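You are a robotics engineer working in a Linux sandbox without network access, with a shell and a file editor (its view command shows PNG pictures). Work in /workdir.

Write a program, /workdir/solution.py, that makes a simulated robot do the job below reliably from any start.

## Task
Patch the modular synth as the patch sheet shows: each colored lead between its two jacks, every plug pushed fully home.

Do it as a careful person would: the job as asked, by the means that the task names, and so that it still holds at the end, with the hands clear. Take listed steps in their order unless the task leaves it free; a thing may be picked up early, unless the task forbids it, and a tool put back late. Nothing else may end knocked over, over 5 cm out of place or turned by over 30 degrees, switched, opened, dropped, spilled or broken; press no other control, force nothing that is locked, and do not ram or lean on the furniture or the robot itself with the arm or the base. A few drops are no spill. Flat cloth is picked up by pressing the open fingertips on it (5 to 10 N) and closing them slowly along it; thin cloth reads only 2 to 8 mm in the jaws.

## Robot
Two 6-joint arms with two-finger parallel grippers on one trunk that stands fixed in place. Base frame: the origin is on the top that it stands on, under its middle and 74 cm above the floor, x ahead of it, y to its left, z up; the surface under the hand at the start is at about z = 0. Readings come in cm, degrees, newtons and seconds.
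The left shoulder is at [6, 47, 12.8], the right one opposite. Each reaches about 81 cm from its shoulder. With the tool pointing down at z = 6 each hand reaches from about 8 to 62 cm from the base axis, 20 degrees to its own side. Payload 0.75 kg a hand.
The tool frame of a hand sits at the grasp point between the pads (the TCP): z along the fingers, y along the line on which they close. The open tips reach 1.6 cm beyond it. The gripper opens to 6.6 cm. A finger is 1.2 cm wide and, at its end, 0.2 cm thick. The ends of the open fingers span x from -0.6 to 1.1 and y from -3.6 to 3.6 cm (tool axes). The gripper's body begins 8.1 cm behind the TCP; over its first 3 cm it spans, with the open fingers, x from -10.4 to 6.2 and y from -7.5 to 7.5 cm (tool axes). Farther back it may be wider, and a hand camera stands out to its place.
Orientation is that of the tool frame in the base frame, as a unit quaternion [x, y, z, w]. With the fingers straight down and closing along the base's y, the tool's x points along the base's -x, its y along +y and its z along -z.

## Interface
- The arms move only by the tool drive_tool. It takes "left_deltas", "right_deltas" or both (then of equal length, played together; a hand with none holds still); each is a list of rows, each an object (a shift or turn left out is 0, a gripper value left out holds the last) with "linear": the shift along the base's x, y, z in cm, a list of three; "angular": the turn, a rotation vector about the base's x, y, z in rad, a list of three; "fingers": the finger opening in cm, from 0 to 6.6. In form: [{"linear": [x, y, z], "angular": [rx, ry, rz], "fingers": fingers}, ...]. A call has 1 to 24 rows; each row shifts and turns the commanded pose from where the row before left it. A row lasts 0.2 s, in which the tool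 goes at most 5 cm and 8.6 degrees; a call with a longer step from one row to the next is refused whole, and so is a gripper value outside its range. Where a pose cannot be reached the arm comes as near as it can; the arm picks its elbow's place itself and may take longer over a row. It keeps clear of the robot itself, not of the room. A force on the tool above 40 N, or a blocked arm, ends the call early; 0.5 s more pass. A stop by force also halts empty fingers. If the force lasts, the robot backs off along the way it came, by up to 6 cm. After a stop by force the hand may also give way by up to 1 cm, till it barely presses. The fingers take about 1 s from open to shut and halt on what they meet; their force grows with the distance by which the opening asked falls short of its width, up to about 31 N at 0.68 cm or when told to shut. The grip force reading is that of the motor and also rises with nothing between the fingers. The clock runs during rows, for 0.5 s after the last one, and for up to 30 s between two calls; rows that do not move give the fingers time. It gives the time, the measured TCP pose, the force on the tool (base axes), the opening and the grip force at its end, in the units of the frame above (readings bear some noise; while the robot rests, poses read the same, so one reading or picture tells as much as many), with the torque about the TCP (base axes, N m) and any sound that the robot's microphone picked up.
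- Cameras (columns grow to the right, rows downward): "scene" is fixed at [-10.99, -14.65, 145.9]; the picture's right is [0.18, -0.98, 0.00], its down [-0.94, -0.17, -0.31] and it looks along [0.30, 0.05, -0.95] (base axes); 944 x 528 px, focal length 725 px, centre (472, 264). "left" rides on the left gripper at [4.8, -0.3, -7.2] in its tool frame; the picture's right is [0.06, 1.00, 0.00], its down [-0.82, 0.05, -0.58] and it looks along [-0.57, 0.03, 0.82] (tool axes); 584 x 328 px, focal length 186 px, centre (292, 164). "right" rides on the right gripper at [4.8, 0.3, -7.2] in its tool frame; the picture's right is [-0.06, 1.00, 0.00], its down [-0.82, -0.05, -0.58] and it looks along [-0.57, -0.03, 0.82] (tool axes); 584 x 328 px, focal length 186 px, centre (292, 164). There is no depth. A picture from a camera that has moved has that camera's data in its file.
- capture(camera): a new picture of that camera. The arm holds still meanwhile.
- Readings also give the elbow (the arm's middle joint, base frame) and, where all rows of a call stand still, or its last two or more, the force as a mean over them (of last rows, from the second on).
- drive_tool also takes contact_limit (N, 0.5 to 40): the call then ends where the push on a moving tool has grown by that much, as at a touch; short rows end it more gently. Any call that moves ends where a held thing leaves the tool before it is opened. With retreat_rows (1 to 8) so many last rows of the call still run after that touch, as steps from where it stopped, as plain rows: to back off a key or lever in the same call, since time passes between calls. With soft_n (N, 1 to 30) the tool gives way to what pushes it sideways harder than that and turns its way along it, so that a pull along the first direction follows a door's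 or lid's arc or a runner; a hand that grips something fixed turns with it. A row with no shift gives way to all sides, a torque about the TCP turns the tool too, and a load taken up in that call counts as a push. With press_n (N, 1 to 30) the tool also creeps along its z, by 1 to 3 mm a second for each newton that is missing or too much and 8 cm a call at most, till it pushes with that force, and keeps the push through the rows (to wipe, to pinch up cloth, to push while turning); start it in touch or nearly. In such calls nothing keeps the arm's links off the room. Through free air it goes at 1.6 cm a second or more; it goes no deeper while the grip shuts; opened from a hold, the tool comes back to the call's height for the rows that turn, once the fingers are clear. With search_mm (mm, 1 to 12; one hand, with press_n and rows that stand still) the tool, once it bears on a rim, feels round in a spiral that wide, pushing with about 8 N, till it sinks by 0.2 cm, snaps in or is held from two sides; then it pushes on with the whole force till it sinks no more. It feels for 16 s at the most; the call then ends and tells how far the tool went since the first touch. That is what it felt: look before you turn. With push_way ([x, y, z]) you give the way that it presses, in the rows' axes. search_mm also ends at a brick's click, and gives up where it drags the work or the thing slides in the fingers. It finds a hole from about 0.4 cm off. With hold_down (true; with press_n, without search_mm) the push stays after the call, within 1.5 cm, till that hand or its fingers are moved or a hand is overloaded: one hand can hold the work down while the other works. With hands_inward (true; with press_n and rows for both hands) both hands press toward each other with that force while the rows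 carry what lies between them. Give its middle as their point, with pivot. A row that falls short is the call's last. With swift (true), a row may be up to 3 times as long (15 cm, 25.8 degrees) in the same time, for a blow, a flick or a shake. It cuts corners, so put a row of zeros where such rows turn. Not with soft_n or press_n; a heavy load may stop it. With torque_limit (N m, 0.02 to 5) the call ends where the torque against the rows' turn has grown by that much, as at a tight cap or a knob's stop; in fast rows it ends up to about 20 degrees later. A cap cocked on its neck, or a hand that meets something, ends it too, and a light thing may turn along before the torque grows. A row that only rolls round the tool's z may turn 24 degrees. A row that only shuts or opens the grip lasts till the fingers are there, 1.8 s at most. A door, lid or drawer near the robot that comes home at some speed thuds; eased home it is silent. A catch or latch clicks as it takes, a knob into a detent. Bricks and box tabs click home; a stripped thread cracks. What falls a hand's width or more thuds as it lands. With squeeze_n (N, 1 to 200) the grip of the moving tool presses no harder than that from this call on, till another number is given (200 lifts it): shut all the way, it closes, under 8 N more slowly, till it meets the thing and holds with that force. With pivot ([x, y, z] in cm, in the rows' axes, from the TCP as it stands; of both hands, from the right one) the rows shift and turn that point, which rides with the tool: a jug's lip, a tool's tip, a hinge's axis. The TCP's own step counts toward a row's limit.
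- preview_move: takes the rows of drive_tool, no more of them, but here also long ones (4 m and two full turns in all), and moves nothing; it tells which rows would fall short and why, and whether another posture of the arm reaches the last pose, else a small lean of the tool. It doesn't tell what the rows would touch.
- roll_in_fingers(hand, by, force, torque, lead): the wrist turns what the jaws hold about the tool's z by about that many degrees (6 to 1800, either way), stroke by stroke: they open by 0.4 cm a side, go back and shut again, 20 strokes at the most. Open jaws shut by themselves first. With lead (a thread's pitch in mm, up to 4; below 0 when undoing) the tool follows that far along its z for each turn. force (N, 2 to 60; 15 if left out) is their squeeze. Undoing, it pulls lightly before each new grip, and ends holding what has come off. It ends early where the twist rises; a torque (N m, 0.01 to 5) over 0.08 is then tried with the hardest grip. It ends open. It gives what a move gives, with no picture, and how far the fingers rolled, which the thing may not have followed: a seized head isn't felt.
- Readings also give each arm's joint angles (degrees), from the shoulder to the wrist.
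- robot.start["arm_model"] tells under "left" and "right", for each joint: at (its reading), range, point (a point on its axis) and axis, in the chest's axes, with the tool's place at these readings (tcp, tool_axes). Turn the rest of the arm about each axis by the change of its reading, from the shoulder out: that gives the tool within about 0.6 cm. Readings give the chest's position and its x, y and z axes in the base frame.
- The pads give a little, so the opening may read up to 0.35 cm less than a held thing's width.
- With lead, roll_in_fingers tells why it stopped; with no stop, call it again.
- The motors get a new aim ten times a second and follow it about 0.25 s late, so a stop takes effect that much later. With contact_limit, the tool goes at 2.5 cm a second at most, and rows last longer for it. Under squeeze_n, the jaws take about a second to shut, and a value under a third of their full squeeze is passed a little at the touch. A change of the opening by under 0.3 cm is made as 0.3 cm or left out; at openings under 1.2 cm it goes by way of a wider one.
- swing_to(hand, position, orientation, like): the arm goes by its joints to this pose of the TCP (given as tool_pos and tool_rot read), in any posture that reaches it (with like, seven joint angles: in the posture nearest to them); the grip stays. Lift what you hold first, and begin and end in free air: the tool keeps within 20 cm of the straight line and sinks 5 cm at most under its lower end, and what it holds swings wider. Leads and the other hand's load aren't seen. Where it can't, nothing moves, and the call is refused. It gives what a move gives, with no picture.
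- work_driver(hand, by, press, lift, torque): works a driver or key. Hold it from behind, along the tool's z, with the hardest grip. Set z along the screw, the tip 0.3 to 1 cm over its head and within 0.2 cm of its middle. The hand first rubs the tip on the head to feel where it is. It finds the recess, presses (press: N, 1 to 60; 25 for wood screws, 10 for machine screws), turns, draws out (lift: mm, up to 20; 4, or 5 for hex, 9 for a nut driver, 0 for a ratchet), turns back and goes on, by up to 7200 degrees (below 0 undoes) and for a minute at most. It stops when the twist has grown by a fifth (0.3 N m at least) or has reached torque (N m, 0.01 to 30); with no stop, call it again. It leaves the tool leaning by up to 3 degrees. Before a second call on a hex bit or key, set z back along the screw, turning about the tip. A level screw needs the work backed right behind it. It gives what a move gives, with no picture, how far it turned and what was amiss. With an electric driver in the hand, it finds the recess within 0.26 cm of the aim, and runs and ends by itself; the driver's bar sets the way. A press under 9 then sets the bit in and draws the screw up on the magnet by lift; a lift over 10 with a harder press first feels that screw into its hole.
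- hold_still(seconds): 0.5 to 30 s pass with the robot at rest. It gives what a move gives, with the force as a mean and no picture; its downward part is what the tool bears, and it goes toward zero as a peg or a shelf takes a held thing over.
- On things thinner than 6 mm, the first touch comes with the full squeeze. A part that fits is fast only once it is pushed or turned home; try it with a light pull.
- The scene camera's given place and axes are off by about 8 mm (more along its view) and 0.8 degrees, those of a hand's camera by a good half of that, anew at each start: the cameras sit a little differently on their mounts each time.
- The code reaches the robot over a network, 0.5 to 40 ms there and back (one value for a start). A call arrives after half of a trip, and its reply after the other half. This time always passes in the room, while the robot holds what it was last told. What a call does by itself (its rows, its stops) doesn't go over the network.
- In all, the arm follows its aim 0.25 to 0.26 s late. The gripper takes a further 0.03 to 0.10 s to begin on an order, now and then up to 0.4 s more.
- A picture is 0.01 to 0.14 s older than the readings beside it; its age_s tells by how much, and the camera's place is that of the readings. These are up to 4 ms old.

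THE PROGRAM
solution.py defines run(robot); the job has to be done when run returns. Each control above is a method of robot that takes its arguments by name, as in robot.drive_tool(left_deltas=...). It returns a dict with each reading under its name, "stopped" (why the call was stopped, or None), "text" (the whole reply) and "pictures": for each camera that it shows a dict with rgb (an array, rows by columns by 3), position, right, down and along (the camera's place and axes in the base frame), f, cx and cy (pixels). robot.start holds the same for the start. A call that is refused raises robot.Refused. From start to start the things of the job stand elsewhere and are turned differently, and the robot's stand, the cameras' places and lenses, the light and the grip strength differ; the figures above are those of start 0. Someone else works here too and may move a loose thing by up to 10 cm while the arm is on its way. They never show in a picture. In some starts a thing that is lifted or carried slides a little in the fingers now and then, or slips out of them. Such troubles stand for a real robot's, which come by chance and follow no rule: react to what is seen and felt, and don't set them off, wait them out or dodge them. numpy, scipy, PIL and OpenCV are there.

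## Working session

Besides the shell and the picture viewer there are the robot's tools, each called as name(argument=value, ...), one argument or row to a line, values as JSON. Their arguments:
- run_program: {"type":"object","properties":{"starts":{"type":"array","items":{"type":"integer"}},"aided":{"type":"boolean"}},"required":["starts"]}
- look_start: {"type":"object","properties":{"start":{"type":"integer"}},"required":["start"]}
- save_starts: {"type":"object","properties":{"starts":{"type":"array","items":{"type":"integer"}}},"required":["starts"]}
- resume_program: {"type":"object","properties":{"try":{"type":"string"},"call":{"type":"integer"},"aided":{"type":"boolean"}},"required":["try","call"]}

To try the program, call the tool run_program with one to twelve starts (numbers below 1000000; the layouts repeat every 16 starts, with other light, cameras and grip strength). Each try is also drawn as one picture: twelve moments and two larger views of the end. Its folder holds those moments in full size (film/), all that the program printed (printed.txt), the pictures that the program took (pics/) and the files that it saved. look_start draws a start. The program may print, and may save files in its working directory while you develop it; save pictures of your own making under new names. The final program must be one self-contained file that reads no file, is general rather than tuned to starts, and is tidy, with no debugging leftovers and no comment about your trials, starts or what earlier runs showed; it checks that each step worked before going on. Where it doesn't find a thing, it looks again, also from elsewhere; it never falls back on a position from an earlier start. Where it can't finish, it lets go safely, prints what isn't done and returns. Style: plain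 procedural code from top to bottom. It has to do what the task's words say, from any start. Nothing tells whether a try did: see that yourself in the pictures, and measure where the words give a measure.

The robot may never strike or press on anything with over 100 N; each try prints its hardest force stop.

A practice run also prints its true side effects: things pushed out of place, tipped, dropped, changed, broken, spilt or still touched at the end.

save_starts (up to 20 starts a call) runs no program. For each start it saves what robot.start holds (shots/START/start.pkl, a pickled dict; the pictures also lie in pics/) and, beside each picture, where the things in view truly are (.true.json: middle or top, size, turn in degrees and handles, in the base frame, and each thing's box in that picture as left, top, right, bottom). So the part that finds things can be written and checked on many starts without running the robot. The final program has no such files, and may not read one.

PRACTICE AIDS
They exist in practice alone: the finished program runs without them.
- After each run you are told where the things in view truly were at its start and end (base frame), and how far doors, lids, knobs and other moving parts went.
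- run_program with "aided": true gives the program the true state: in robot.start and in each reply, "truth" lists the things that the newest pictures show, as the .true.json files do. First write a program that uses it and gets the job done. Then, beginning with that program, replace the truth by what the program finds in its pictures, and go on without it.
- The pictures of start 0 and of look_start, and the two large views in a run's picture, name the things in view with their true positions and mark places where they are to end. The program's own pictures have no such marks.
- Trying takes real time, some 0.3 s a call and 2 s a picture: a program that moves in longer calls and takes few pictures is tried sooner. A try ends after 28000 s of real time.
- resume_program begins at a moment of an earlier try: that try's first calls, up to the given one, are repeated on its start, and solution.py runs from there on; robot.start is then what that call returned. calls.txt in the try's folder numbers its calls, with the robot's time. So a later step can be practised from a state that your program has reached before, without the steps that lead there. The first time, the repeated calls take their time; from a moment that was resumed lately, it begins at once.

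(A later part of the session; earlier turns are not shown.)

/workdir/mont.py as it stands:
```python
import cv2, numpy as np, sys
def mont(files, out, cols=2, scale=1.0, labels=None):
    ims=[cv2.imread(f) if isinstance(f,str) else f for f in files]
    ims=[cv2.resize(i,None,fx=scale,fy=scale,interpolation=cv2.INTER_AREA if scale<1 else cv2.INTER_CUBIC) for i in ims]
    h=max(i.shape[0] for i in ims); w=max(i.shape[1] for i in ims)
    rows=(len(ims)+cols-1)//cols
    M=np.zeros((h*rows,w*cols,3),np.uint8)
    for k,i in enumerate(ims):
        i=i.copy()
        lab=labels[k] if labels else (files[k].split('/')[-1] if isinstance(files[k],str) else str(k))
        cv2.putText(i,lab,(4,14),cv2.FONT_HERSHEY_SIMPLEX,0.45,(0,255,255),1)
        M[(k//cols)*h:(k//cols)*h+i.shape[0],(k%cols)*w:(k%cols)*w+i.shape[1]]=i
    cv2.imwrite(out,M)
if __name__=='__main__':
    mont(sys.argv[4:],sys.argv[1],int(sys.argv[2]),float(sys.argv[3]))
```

run_program(
  starts=[0],
  aided=true,
)

```text
start 0: the program ran to its end; ended at 30 s after 33 calls; force stops 0; side effects: none; picture: runs/004_start0/film.png
truly, at the start (base frame, cm): yellow patch lead middle [40.0, 25.9, 0.8]; yellow plug middle [38.0, 38.7, 0.7], turned -180.0 degrees; yellow plug middle [42.1, 38.7, 0.7], turned 179.0 degrees; green patch lead middle [35.7, -48.3, 0.4]; green plug middle [23.8, -53.6, 0.7], turned -75.0 degrees; green plug middle [22.7, -49.7, 0.7], turned -74.0 degrees; red patch lead middle [36.3, -43.0, 0.6]; red plug middle [23.4, -45.4, 0.7], turned -90.0 degrees; red plug middle [23.4, -40.6, 0.7], turned -99.0 degrees; blue patch lead middle [29.9, 24.5, 0.6]; blue plug middle [30.5, 37.5, 0.7], turned 168.0 degrees; blue plug middle [34.7, 36.6, 0.7],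 turned 164.0 degrees; orange patch lead middle [43.9, 23.8, 0.5]; orange plug middle [46.5, 36.6, 0.7], turned 158.0 degrees; orange plug middle [50.5, 35.0, 0.7], turned 155.0 degrees; modular synth middle [31.3, -9.3, 3.8], turned -100.0 degrees
truly, at the end (base frame, cm): yellow patch lead middle [40.0, 25.9, 0.8]; yellow plug middle [38.0, 38.7, 0.7], turned -180.0 degrees; yellow plug middle [42.1, 38.7, 0.7], turned 179.0 degrees; green patch lead middle [35.7, -48.3, 0.4]; green plug middle [23.8, -53.6, 0.7], turned -75.0 degrees; green plug middle [22.7, -49.7, 0.7], turned -74.0 degrees; red patch lead middle [36.3, -43.0, 0.6]; red plug middle [23.4, -45.4, 0.7], turned -90.0 degrees; red plug middle [23.4, -40.6, 0.7], turned -99.0 degrees; blue patch lead middle [29.9, 24.5, 0.6]; blue plug middle [30.5, 37.5, 0.7], turned 168.0 degrees; orange patch lead middle [43.9, 23.8, 0.5]; orange plug middle [46.5, 36.6, 0.7], turned 158.0 degrees; orange plug middle [50.5, 35.0, 0.7], turned 155.0 degrees; modular synth middle [31.3, -9.3, 3.8], turned -100.0 degrees; patch sheet middle [57.2, -11.1, 13.3], turned -90.0 degrees
', 'taken', 'truth', 'pictures'] 
go right [30, -2, 12] err [-0.12 -0.52 -0.3 ] [-0.5  0.1  0.1] [61.8, 31.7, 0.0, 65.1, -0.1, 83.6, 61.6] [-3.2, -6.4, -1.4] None t 8.8 real 1.3 []
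cap right 0.5 ['stopped', 'text', 'taken', 'truth', 'pictures'] 
go right [30, -9, 20] err [-0.03  0.06 -0.54] [-0.9 -0.5 -0.6] [48.4, 32.5, 0.0, 53.8, 23.4, 113.0, 54.7] [-3.9, -3.5, -2.9] None t 10.4 real 1.3 []
cap right 0.3 ['stopped', 'text', 'taken', 'truth', 'pictures'] 
go right [30, -9, 12] err [-0.13  0.12  0.5 ] [ 0.3 -0.7 -0.7] [48.4, 32.6, 0.0, 67.0, 22.3, 99.9, 48.9] [0.6, 0.9, 2.3] None t 11.5 real 1.1 []
cap right 0.4 ['stopped', 'text', 'taken', 'truth', 'pictures'] 
go left [34, 38, 12] err [-0.12 -0.1   0.93] [-0.7 -0.6  0.1] [17.7, -9.4, 0.0, 119.8, 0.5, 68.9, 17.6] [-0.3, -1.3, 2.1] None t 13.1 real 1.3 []
cap left 0.5 ['stopped', 'text', 'taken', 'truth', 'pictures'] 
go left [34, 38, 6] err [-0.17 -0.12  0.94] [-0.7 -0.6  0. ] [17.7, -4.1, 0.0, 126.9, 0.6, 56.5, 17.4] [-0.3, -0.3, 1.8] None t 14.1 real 0.8 []
cap left 0.5 ['stopped', 'text', 'taken', 'truth', 'pictures'] 
go left [34, 38, 4] err [-0.44  0.05  0.55] [-0.4 -0.3  0.6] [13.1, 17.0, 0.0, 109.7, 7.1, 82.5, 10.7] [-3.7, 0.0, 0.4] None t 15.6 real 1.4 []
cap left 0.4 ['stopped', 'text', 'taken', 'truth', 'pictures'] 
go left [34, 30, 24] err [-0.07  0.19 -0.33] [-0.2  1.3 -0.1] [30.5, -5.7, 0.0, 94.9, 0.9, 91.8, 30.4] [0.4, 0.8, -3.1] None t 17.8 real 2.0 []
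go right [30, -15, 25] err [ 0.25  0.22 -0.3 ] [-0.2  0.3 -0.1] [52.9, 9.2, 0.0, 74.6, 0.2, 96.6, 53.0] [4.5, 3.9, 0.4] None t 19.3 real 1.3 []
go right [25, -8, 25] err [-0.02 -0.2  -0.01] [-0.3 -0.2  0.1] [64.1, 15.3, 0.0, 65.5, -0.3, 99.4, 63.9] [-2.9, -5.5, -3.1] None t 20.5 real 1.1 []
go left [22, 12, 24] err [0.12 0.21 0.6 ] [-0.3  1.1 -0.3] [48.9, -19.4, 0.0, 122.0, 49.9, 44.7, -67.4] [0.7, 0.7, 1.8] None t 23.8 real 2.9 []
cap left 0.8 ['stopped', 'text', 'taken', 'truth', 'pictures'] 
cap scene 0.9 ['stopped', 'text', 'taken', 'truth', 'pictures'] 
go right [25, -8, 25] err [ 0.03 -0.09 -0.08] [-2.2 -0.2  0.4] [64.5, 16.9, 0.0, 63.3, -1.2, 101.7, 153.8] [-2.6, -6.8, -3.9] None t 27.0 real 3.6 []
cap left 0.5 ['stopped', 'text', 'taken', 'truth', 'pictures'] 
cap right 0.9 ['stopped', 'text', 'taken', 'truth', 'pictures'] 
go right [25, -8, 25] err [ 0.03 -0.12 -0.06] [-2.3 -0.3 -0.2] [64.5, 16.9, 0.0, 63.3, -1.2, 101.8, 154.3] [-3.3, -6.4, -4.2] None t 28.0 real 0.9 []
cap right 0.7 ['stopped', 'text', 'taken', 'truth', 'pictures']
```

```bash
cd /workdir; ls runs/004_start0/pics | grep png | tr '\n' ' '; head -8 runs/004_start0/printed.txt | cut -c1-300; python3 mont.py v/a.png 3 1.1 $(ls runs/004_start0/pics/*.png | grep -v scene | grep -v 000_)
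```

```text
000_left.png 000_right.png 000_scene.png 003_scene.png 005_right.png 007_right.png 009_right.png 012_right.png 014_right.png 016_right.png 018_left.png 021_left.png 023_left.png 029_left.png 030_scene.png 032_left.png 033_right.png 037_right.png /workdir/runs/004_start0 3.13.15 (main, Aug  5 2026, 12:25:43) [GCC 15.3.0] ['Refused', 'start']
go right [30, -25, 24] err [0.05 0.33 0.12] [ 0.   0.2 -0.1] [42.7, -5.8, 0.0, 94.3, 0.2, 91.8, 42.8] [3.9, 3.5, 3.0] None t 1.4 real 1.6 []
go left [30, 30, 24] err [ 0.19 -0.18  0.37] [-0.1  0.3  0.2] [35.2, -11.7, 0.0, 99.9, 0.3, 92.0, 35.3] [3.7, -2.2, 0.8] None t 3.3 real 1.8 []
cap scene 0.7 ['stopped', 'text', 'taken', 'truth', 'pictures'] taken
go right [33, -9, 18] err [-0.09 -0.47 -0.1 ] [-0.2  0.2  0.1] [54.3, 21.0, 0.0, 70.6, 0.1, 88.8, 54.2] [-3.7, -6.5, -2.1] None t 5.1 real 1.8 []
cap right 0.4 ['stopped', 'text', 'taken', 'truth', 'pictures'] 
go right [33, -9, 12] err [ 0.16 -0.09  0.51] [ 0.3 -0.3  0. ] [54.4, 22.5, 0.0, 78.5, 0.0, 78.5, 54.4] [0.4, 1.2, 1.4] None t 6.1 real 0.8 []
cap right 0.5 ['stopped', 'text', 'taken', 'truth', 'pictures'] 
```

View /workdir/v/a.png

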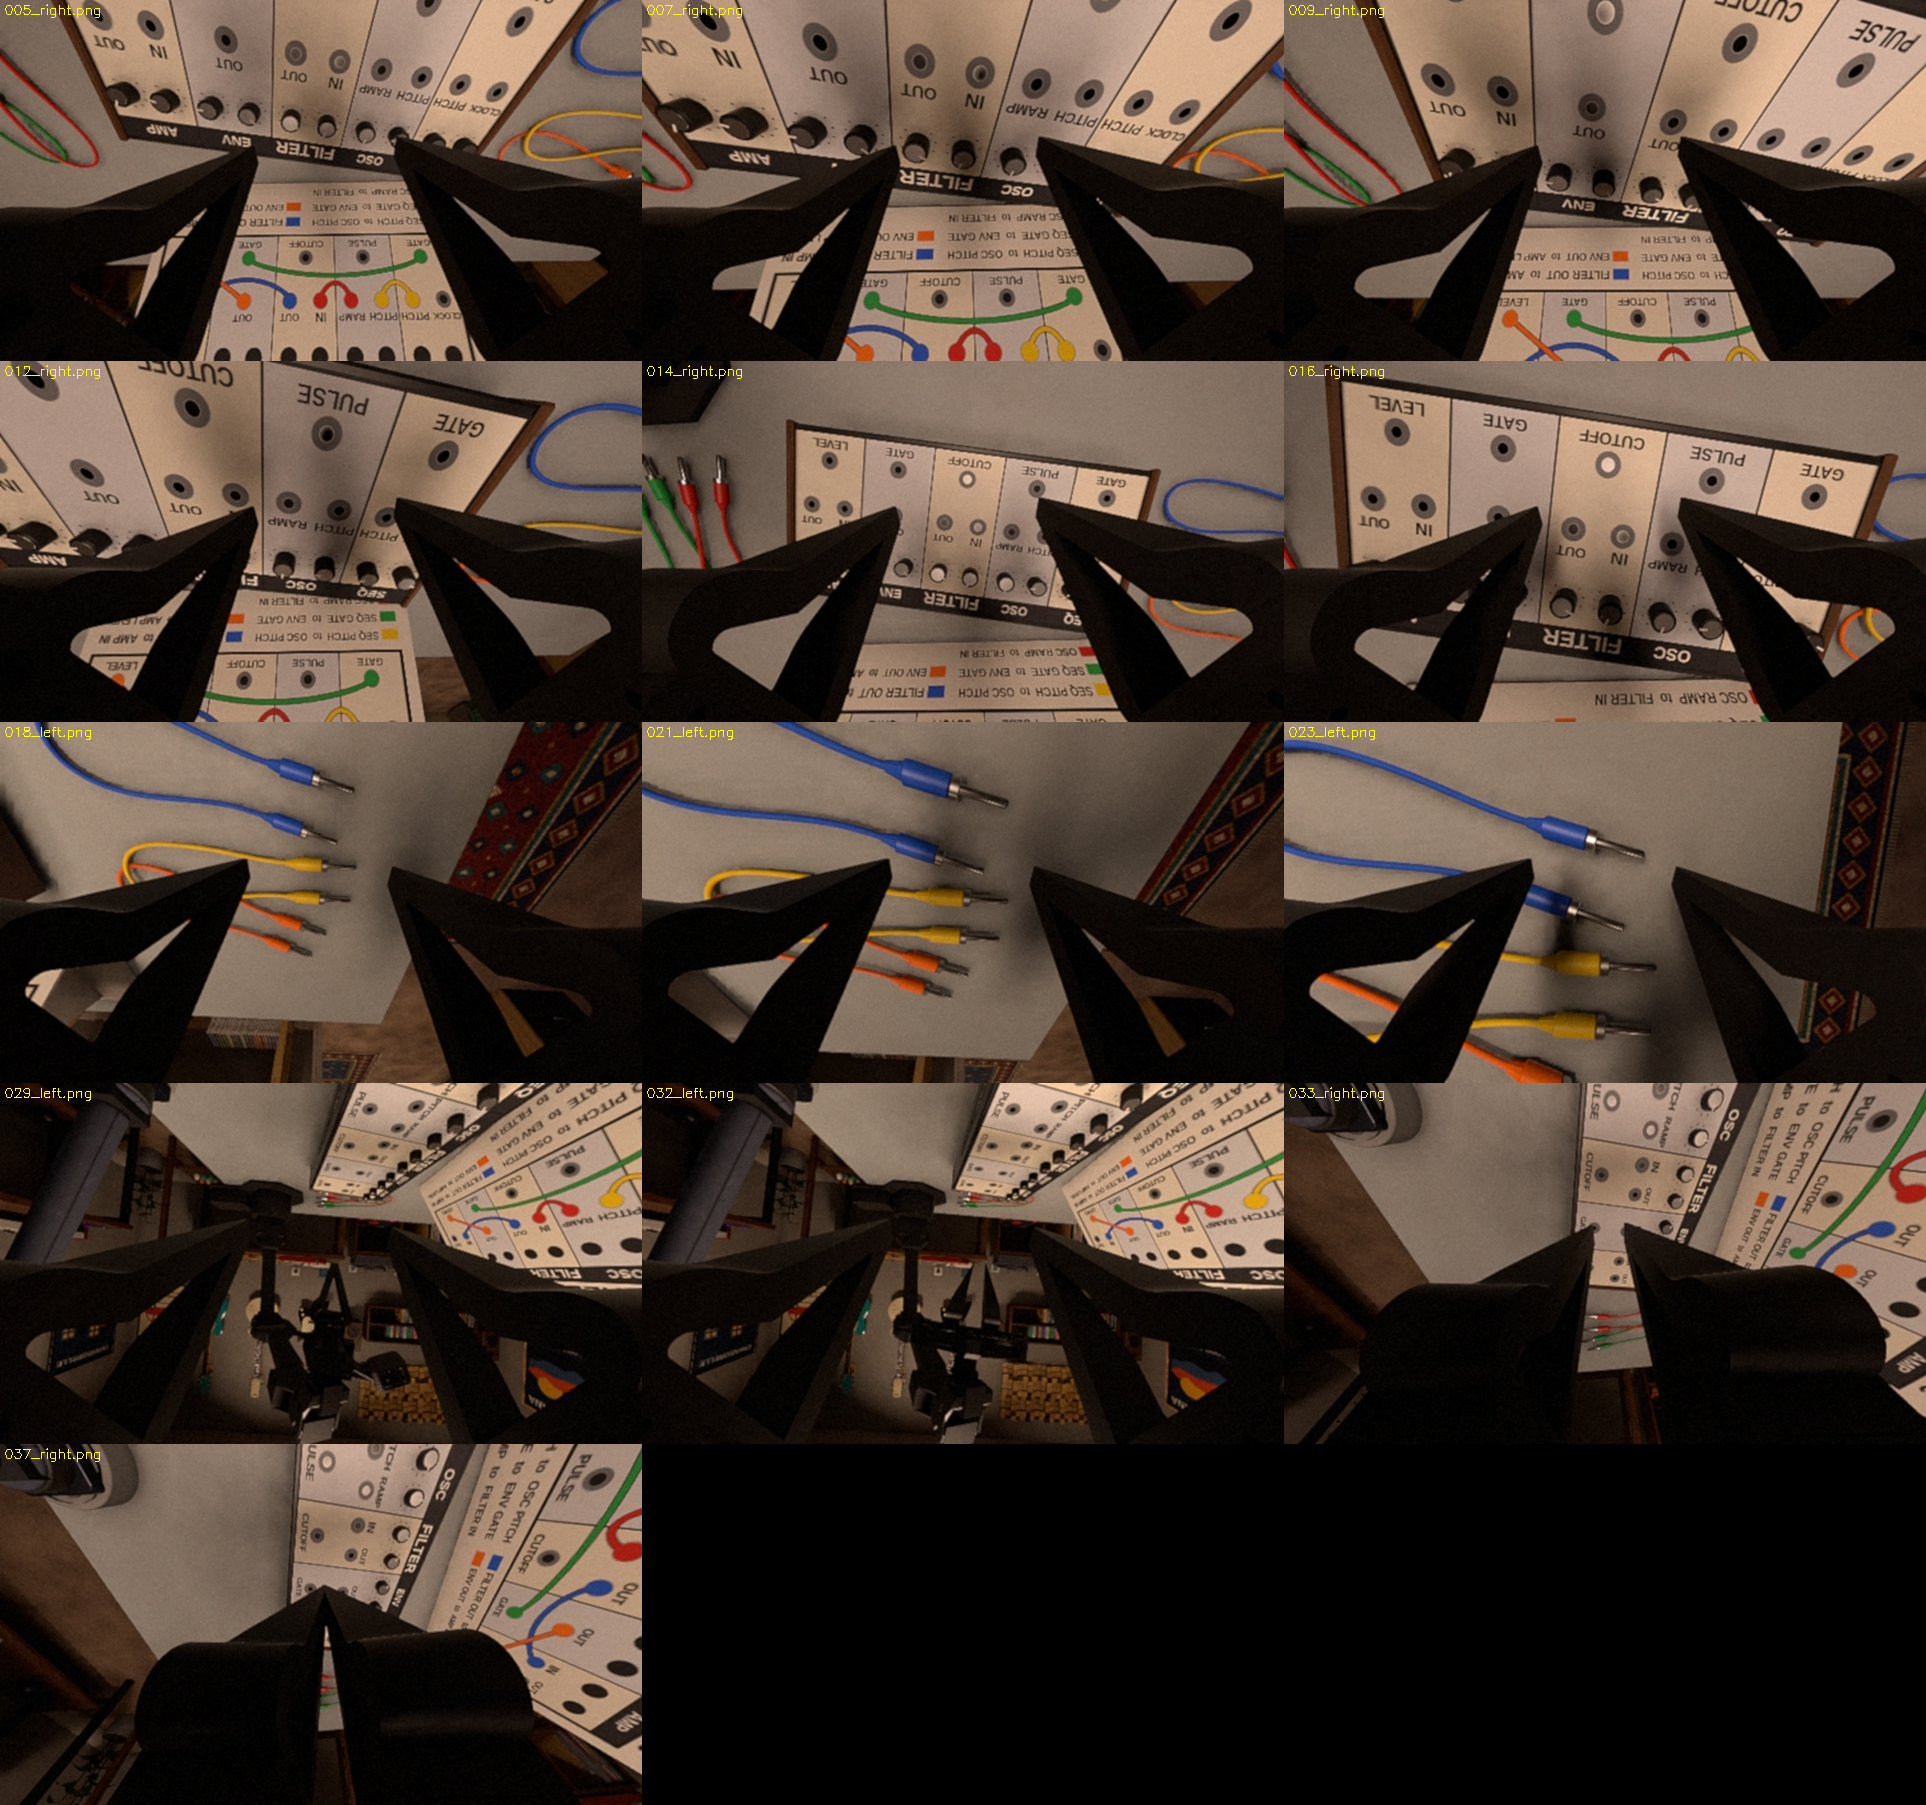

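```bash
cd /workdir; cat > t1.py <<'E'
import pickle, numpy as np, cv2
from scipy.spatial.transform import Rotation as Ro
L=pickle.load(open('runs/004_start0/log.pkl','rb'))
def Rz(a): c,s=np.cos(a),np.sin(a); return np.array([[c,-s,0],[s,c,0],[0,0,1]])
def Ry(a): c,s=np.cos(a),np.sin(a); return np.array([[c,0,s],[0,1,0],[-s,0,c]])
for c,r,st in L:
    if c=='scene': continue
    q=np.radians(st[c+'_joint angles']); s=-1 if c=='left' else 1
    A=Rz(s*q[0])@Ry(q[1]); e=np.array([6,-47*s,12.8])+A@[6,0,30]; B=A@Ry(q[3]); w=e+B@[0,0,30]
    R=B@Rz(s*q[4])@Ry(q[5])@Rz(s*q[6]); Rm=Ro.from_quat(st[c+'_tool_rot']).as_matrix()
    p=r['pictures'][c]; C=np.c_[p['right'],p['down'],p['along']]
    print(c,np.round(R.T@(st[c+'_tool_pos']-w),2),np.round(np.degrees(Ro.from_matrix(R.T@Rm).as_rotvec()),2),np.round(e-st[c+'_elbow'],2),np.round(Rm.T@(p['position']-st[c+'_tool_pos']),2),np.round(Ro.from_matrix(Rm.T@C).as_rotvec(),3))
im=cv2.cvtColor(L[6][1]['pictures']['right']['rgb'],cv2.COLOR_RGB2BGR)
im2=cv2.cvtColor(L[5][1]['pictures']['right']['rgb'],cv2.COLOR_RGB2BGR)
cv2.imwrite('v/a.png',np.vstack([cv2.resize(im[:240],None,fx=3,fy=3,interpolation=cv2.INTER_CUBIC),cv2.resize(im2[40:240],None,fx=3,fy=3,interpolation=cv2.INTER_CUBIC)]))
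E
python3 t1.py
```

```text
right [ 2.000e-02 -1.000e-02  1.992e+01] [-0.04 -0.09 -0.02] [ 0.03  0.08 -0.02] [ 4.75  0.32 -7.12] [-0.47  -0.498  1.574]
right [-1.000e-02 -2.000e-02  1.999e+01] [ 0.06 -0.05 -0.  ] [-0.    0.04  0.02] [ 4.76  0.28 -7.14] [-0.47  -0.496  1.576]
right [ 1.000e-02 -6.000e-02  1.997e+01] [ 0.12 -0.03  0.08] [-0.   -0.01  0.03] [ 4.78  0.27 -7.15] [-0.472 -0.497  1.574]
right [ 0.02 -0.03 19.92] [0.06 0.01 0.1 ] [ 0.05 -0.01 -0.02] [ 4.76  0.3  -7.16] [-0.471 -0.498  1.574]
right [ 0.05 -0.   20.01] [-0.01 -0.08  0.08] [ 0.07  0.04 -0.04] [ 4.77  0.32 -7.18] [-0.467 -0.496  1.574]
right [ 0.03 -0.02 19.94] [-0.15 -0.11  0.11] [-0.    0.07 -0.04] [ 4.74  0.33 -7.14] [-0.469 -0.499  1.573]
left [ 6.000e-02 -1.000e-02  1.999e+01] [ 0.03 -0.05 -0.04] [ 0.08 -0.03 -0.03] [ 4.79 -0.29 -7.11] [-0.49  -0.461  1.461]
left [ 0.03 -0.05 19.96] [-0.   -0.06  0.03] [ 0.05  0.02 -0.06] [ 4.8  -0.25 -7.12] [-0.49  -0.462  1.459]
left [ 6.000e-02 -1.000e-02  1.994e+01] [ 0.11  0.   -0.08] [ 0.03  0.02 -0.06] [ 4.77 -0.29 -7.09] [-0.492 -0.461  1.461]
left [ 4.000e-02 -1.000e-02  1.995e+01] [ 0.01 -0.06 -0.16] [ 0.09 -0.07 -0.01] [ 4.76 -0.35 -7.11] [-0.49  -0.462  1.46 ]
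left [ 0.02 -0.03 19.99] [ 0.08 -0.08 -0.07] [ 0.02 -0.01 -0.  ] [ 4.77 -0.35 -7.15] [-0.489 -0.46   1.46 ]
right [-5.000e-02 -1.000e-02  1.996e+01] [-0.01  0.03  0.07] [ 0.02  0.06 -0.02] [ 4.78  0.28 -7.16] [-0.469 -0.499  1.576]
right [-5.000e-02  1.000e-02  1.994e+01] [-0.12  0.04  0.14] [ 0.02  0.06 -0.02] [ 4.8   0.26 -7.17] [-0.469 -0.497  1.573]
```

View /workdir/v/a.png

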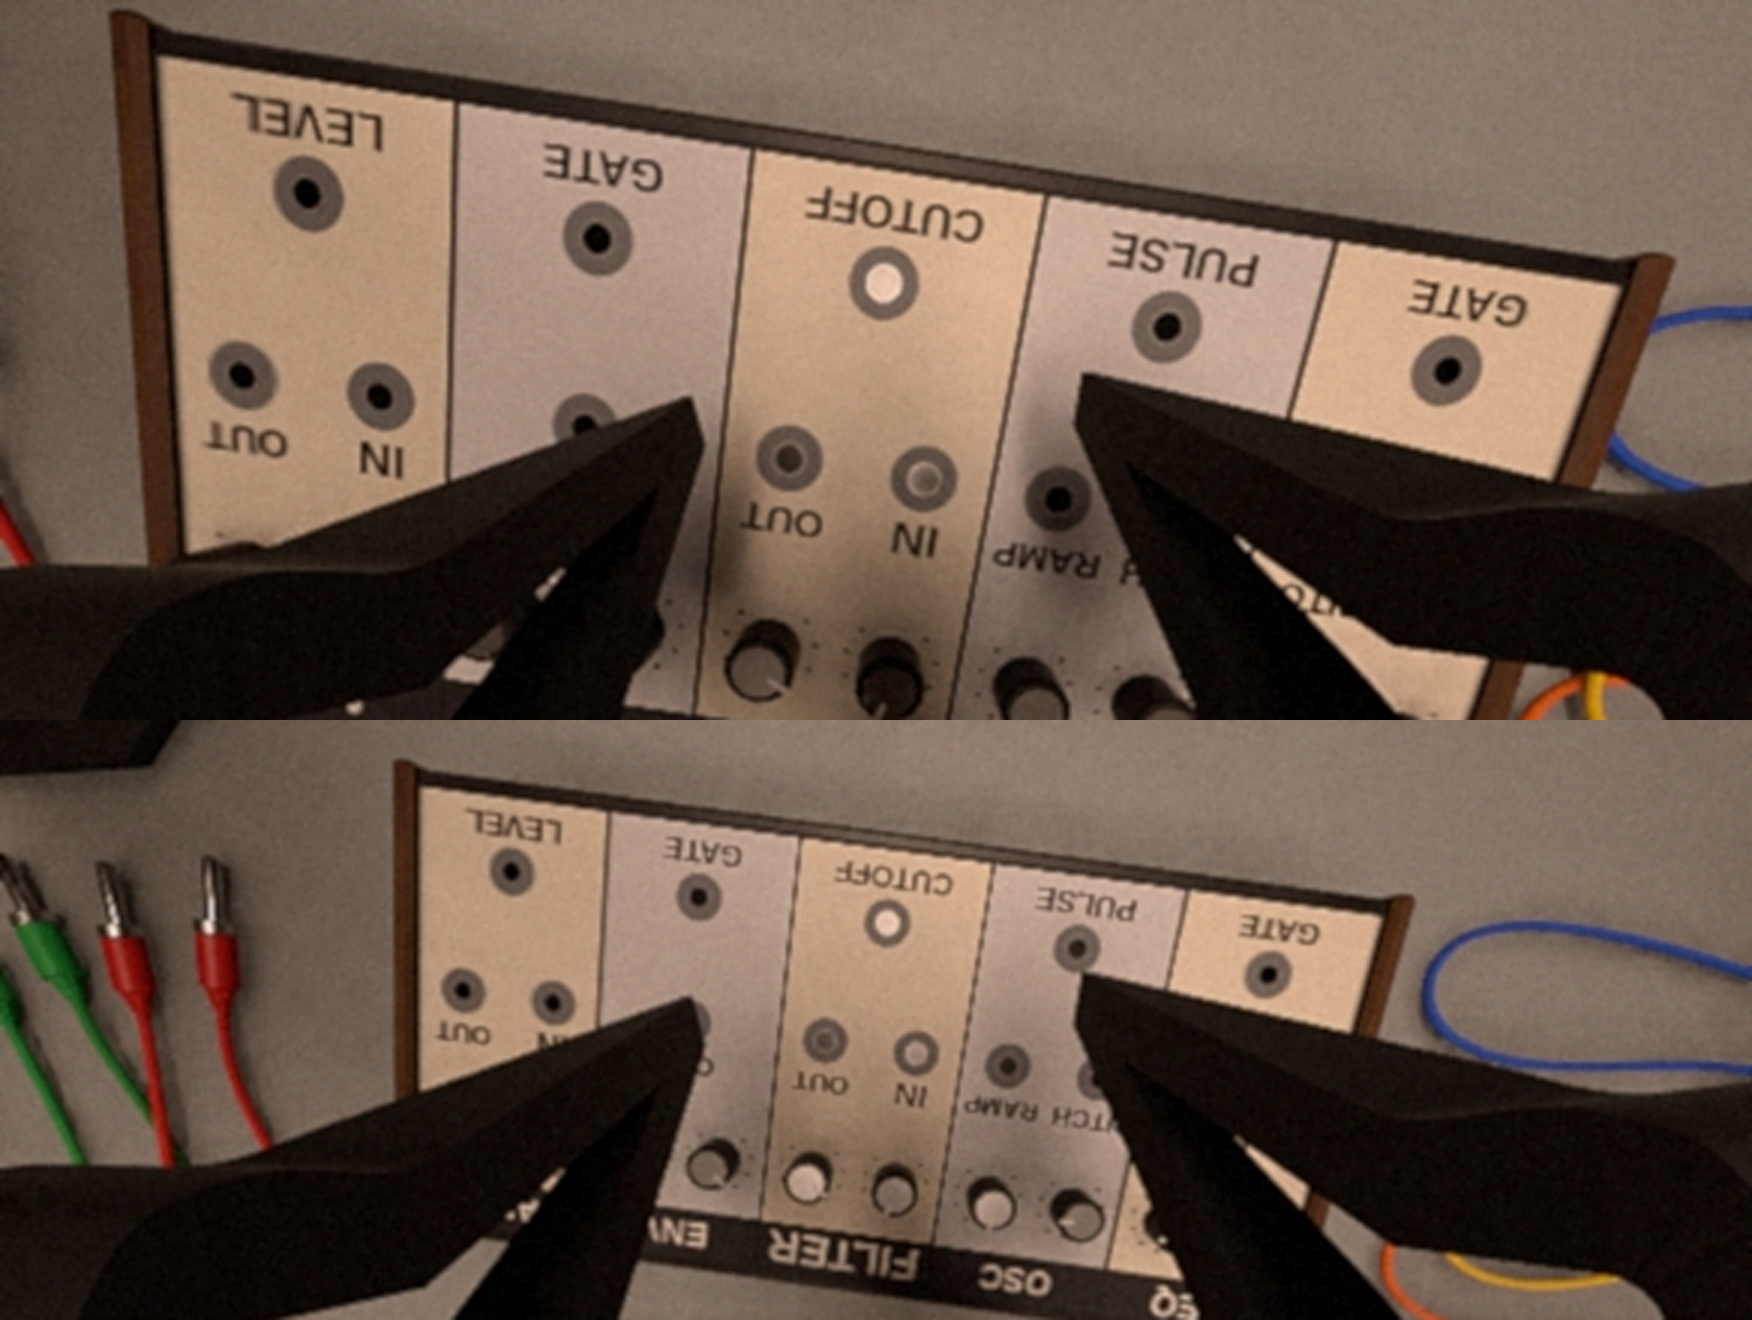

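```bash
cd /workdir; cat > t2.py <<'E'
import pickle, numpy as np, cv2
from scipy.spatial.transform import Rotation as Ro
from scipy.optimize import least_squares
L=pickle.load(open('runs/004_start0/log.pkl','rb'))
# panel frame: X toward back (knobs), Y to the left, Z up
A=np.array([(307,193),(597,238),(884,283),(1167,327),(1447,371),(242,375),(380,396),(789,458),(924,479),(1058,498),(157,56),(457,102),(753,149),(1046,195),(1336,241),(1621,286)],float)
A=(A+.5)/3-.5
def model(g):
    lo,d,fr=g
    return np.array([(lo,-14),(lo,-7),(lo,0),(lo,7),(lo,14),(0,-14-d),(0,-14+d),(0,-d),(0,d),(0,7-d)]+[(fr,y) for y in (-17.5,-10.5,-3.5,3.5,10.5,17.5)])
p=L[6][1]['pictures']['right']; C=np.c_[p['right'],p['down'],p['along']]
def proj(x,P):
    R=Ro.from_rotvec(x[:3]).as_matrix(); Q=(np.c_[P,np.zeros(len(P))]-x[3:6])@R
    return Q[:,:2]/Q[:,2:]*p['f']+[p['cx']-.5,p['cy']-.5]
Rs=Ro.from_euler('z',-10,degrees=True).as_matrix()
x0=np.r_[Ro.from_matrix(Rs.T@C).as_rotvec(),Rs.T@(p['position']-[31.3,-9.3,6]),-4.5,1.7,-8]
r=least_squares(lambda x:(proj(x,model(x[6:]))-A).ravel(),x0); print(r.x,x0,np.round(r.fun,2)); x=r.x
print(np.degrees((Ro.from_rotvec(x[:3])*Ro.from_rotvec(x0[:3]).inv()).as_rotvec()))
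xs,ys=np.meshgrid(np.arange(12,-10,-0.025),np.arange(20,-20,-0.025),indexing='ij')
uv=proj(x,np.c_[xs.ravel(),ys.ravel()]).reshape(*xs.shape,2).astype(np.float32)
o=cv2.remap(p['rgb'][...,::-1].copy(),uv[...,0],uv[...,1],cv2.INTER_CUBIC)
for X in range(-10,12): cv2.line(o,(0,(12-X)*40),(25,(12-X)*40),(0,255,0),1); cv2.putText(o,str(X),(28,(12-X)*40+4),0,0.4,(0,255,0)); cv2.line(o,(790,(12-X)*40),(810,(12-X)*40),(0,255,0),1)
cv2.imwrite('v/a.png',o)
E
python3 t2.py
```

```text
[ 1.9699778   2.29227111  0.17097262 -1.77838921  0.40951799 14.24138244
 -4.59085342  1.7527313  -7.11043428] [ 2.03478939  2.27894292  0.08867526 -2.1421461   0.34323474 15.05
 -4.5         1.7        -8.        ] [ 0.46  0.14  0.24  0.13 -0.07 -0.06 -0.13 -0.07 -0.25 -0.26 -0.18 -0.01
 -0.11 -0.03 -0.03 -0.01  0.05 -0.18  0.08  0.26 -0.14 -0.28 -0.14  0.15
  0.01  0.06  0.01  0.12 -0.12  0.    0.3   0.05]
[ 1.11808619 -3.32868721  2.24540654]
```

View /workdir/v/a.png

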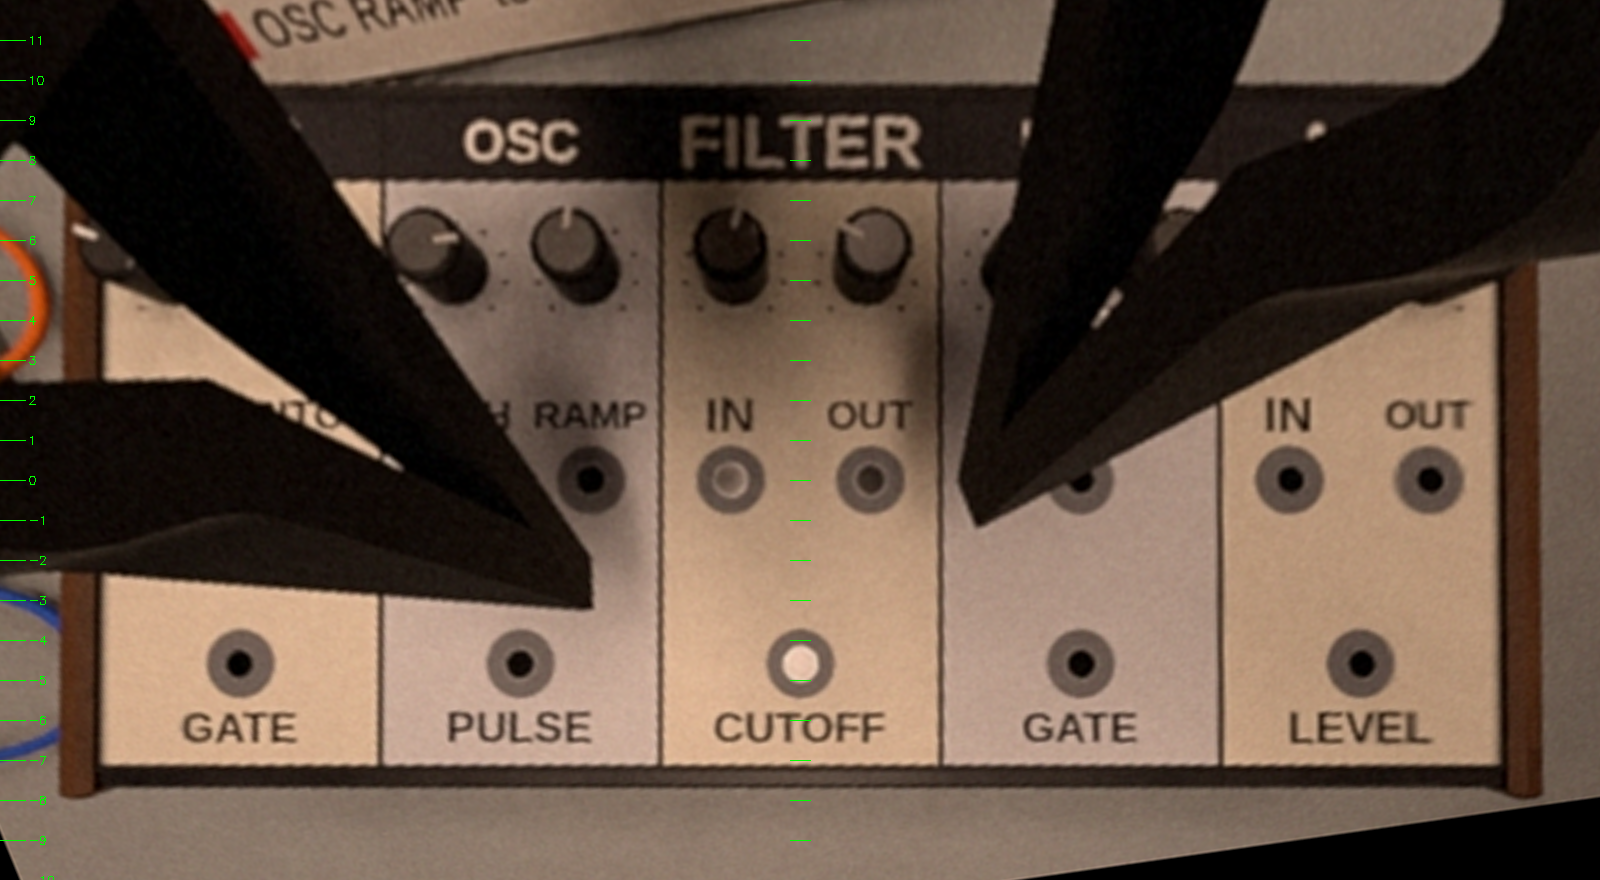

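```bash
cd /workdir; cat > t3.py <<'E'
import pickle, numpy as np, cv2
L=pickle.load(open('runs/004_start0/log.pkl','rb'))
p=L[9][1]['pictures']['left']; C=np.c_[p['right'],p['down'],p['along']]
xs,ys=np.meshgrid(np.arange(27,40,0.0125),np.arange(29,44,0.0125),indexing='ij')
Q=(np.c_[xs.ravel(),ys.ravel(),0.7+0*xs.ravel()]-p['position'])@C
uv=(Q[:,:2]/Q[:,2:]*p['f']+[p['cx']-.5,p['cy']-.5]).reshape(*xs.shape,2).astype(np.float32)
o=cv2.remap(p['rgb'][...,::-1].copy(),uv[...,0],uv[...,1],cv2.INTER_CUBIC)
for x,y in [(30.5,37.5),(34.7,36.6),(38,38.7)]: cv2.circle(o,(int((y-29)*80),int((x-27)*80)),4,(0,255,0),-1)
cv2.imwrite('v/a.png',np.clip(o*1.5,0,255))
print(p['position'])
E
python3 t3.py
```

```text
[32.96 37.82 13.08][ WARN:0@0.269] global loadsave.cpp:1063 imwrite_ Unsupported depth image for selected encoder is fallbacked to CV_8U.
```

View /workdir/v/a.png

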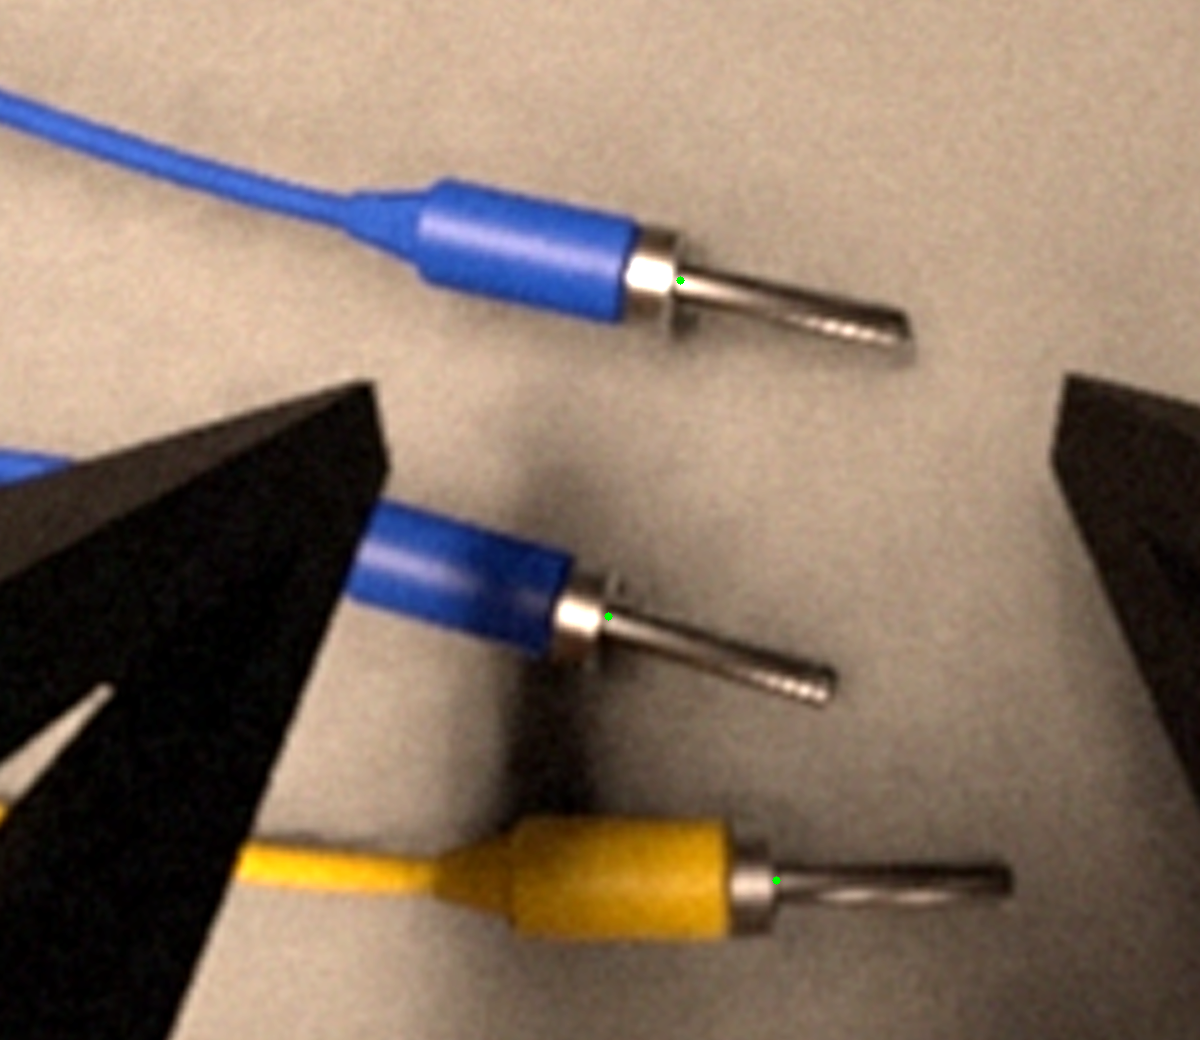

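```bash
cd /workdir; mkdir -p dev; cat > dev/base.py <<'E'
import numpy as np, time, pickle, cv2
from scipy.spatial.transform import Rotation as Ro
SIGN={'left':-1,'right':1}
S={}
LOG=[]
def Rz(a): c,s=np.cos(a),np.sin(a); return np.array([[c,-s,0],[s,c,0],[0,0,1]])
def Ry(a): c,s=np.cos(a),np.sin(a); return np.array([[c,0,s],[0,1,0],[-s,0,c]])
def unit(v): v=np.array(v,float); return v/np.linalg.norm(v)
def frame(z,x):
    z=unit(z); x=np.array(x,float); x=unit(x-z*(x@z)); return np.c_[x,np.cross(z,x),z]
def fk(h,q):
    q=np.radians(q); s=SIGN[h]
    A=Rz(s*q[0])@Ry(q[1]); e=np.array([6,-47*s,12.8])+A@[6,0,30]; B=A@Ry(q[2]); w=e+B@[0,0,30]
    R=B@Rz(s*q[3])@Ry(q[4])@Rz(s*q[5]); return w+R[:,2]*19.97,R
def ik(h,p,R,like=None):
    s=SIGN[h]; w=p-R[:,2]*19.97-[6,-47*s,12.8]
    a=np.arctan2(w[1],w[0]); r=np.hypot(w[0],w[1]); d=np.linalg.norm(w); L=np.hypot(6,30)
    c=(d*d-L*L-900)/(60*L)
    if abs(c)>1: return None
    b=np.arccos(c); u=np.arctan2(r,w[2])-np.arctan2(30*np.sin(b),L+30*np.cos(b)); o=np.arctan2(6,30)
    W=(Rz(a)@Ry(u+b)).T@R
    q=np.degrees([s*a,u-o,b+o,s*np.arctan2(W[1,2],W[0,2]),np.arccos(np.clip(W[2,2],-1,1)),s*np.arctan2(W[2,1],-W[2,0])])
    return q
def pose(h): r=S['r']; return np.array(r[h+'_tool_pos']), Ro.from_quat(r[h+'_tool_rot']).as_matrix()
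def joints(h): return np.delete(S['r'][h+'_joint angles'],2)
def init(robot):
    S['robot']=robot; S['r']=robot.start; S['cmd']={h:pose(h) for h in SIGN}
def send(h,poses,fingers=None,**k):
    p0,R0=S['cmd'][h]; rows=[]
    for p,R in poses:
        rows.append({'linear':list(p-p0),'angular':list(Ro.from_matrix(R@R0.T).as_rotvec())}); p0,R0=p,R
    if fingers is not None: rows[0]['fingers']=fingers
    while rows:
        S['r']=S['robot'].drive_tool(**{h+'_deltas':rows[:24]},**k); rows=rows[24:]
    S['cmd'][h]=(p0,R0); LOG.append(('move',h,S['cmd'][h],{a:b for a,b in S['r'].items() if a!='pictures'}))
    return S['r']
def rep(h,t=''):
    r=S['r']; pm,Rm=pose(h); p,R=S['cmd'][h]
    print(t,h,np.round(pm,2),'err',np.round(pm-p,2),np.round(np.degrees(Ro.from_matrix(Rm@R.T).as_rotvec()),1),joints(h),'F',r[h+'_wrist_force'],'w',r[h+'_width'],r[h+'_gripper_force'],r['stopped'],r['time'],[l for l in r['text'].split('\n') if not l.startswith(('left','right','chest','time','truth'))])
def line(h,p,R,fingers=None,step=3,**k):
    p=np.array(p,float); p0,R0=S['cmd'][h]; w=Ro.from_matrix(R@R0.T).as_rotvec()
    n=int(max(1,np.ceil(np.linalg.norm(p-p0)/step),np.ceil(np.linalg.norm(w)/0.13)))
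    send(h,[(p0+(p-p0)*i/n,Ro.from_rotvec(w*i/n).as_matrix()@R0) for i in range(1,n+1)],fingers,**k); rep(h,'line')
def jmove(h,q,fingers=None,**k):
    q0=ik(h,*S['cmd'][h]); n=1
    while True:
        P=[fk(h,q0+(q-q0)*i/n) for i in range(n+1)]
        if all(np.linalg.norm(a[0]-b[0])<3.5 and Ro.from_matrix(a[1]@b[1].T).magnitude()<0.14 for a,b in zip(P,P[1:])): break
        n+=1
    send(h,P[1:],fingers,**k)
def to(h,p,R,fingers=None,**k):
    jmove(h,ik(h,np.array(p,float),R),fingers,**k); rep(h,'to')
def cap(c):
    r=S['robot'].capture(camera=c); LOG.append(('cap',c,r,{a:b for a,b in S['r'].items() if a!='pictures'})); S['truth']=r.get('truth'); return r['pictures'][c]
def truth(name): return [(t['centre'],t.get('yaw'),t.get('tilt')) for t in S['truth'] or [] if t['name']==name]
def grasp_frame(u,lean):
    u=unit(u); a=np.radians(lean); Z=np.array([0,0,1.])
    return frame(np.sin(a)*u-np.cos(a)*Z,np.cos(a)*u+np.sin(a)*Z)
def run(robot):
    np.set_printoptions(suppress=True,linewidth=250,precision=2)
    init(robot)
    try: main(robot)
    finally: pickle.dump(LOG,open('log.pkl','wb'))
E
cat > dev/e2.py <<'E'
def main(robot):
    h='right'
    for p,R in [([30,-20,20],frame([0.7,0,-0.7],[0,0,-1])),([26,-42,10],grasp_frame([-1,0,0],35))]:
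        q0=ik(h,np.array(p,float),R); jmove(h,q0); rep(h)
        for d in [0.5,1,1.5,2,2.5,3,2.5,2,1.5,1,0.5,0,-0.5,-1,-1.5,-2,-2.5,-3,-2,-1,0,1,2]:
            jmove(h,q0+d); print(d,np.round(joints(h)-q0-d,1),np.round(ik(h,*pose(h))-q0-d,2),S['r'][h+'_wrist_force'],S['r'][h+'_wrist_torque'])
    u=np.array([-np.cos(np.radians(9)),np.sin(np.radians(9)),0]); R=grasp_frame(u,35)
    g=np.array([23.4,-40.6,0.7])-2.2*u
    line(h,g+[0,0,4],R,fingers=3.4); cap('right')
    line(h,g+[0,0,1.5],R); cap('right')
    line(h,g+[0,0,-1],R,contact_limit=4,step=0.5); cap('right')
E
cat dev/base.py dev/e2.py > solution.py
```

```text
(no output)
```

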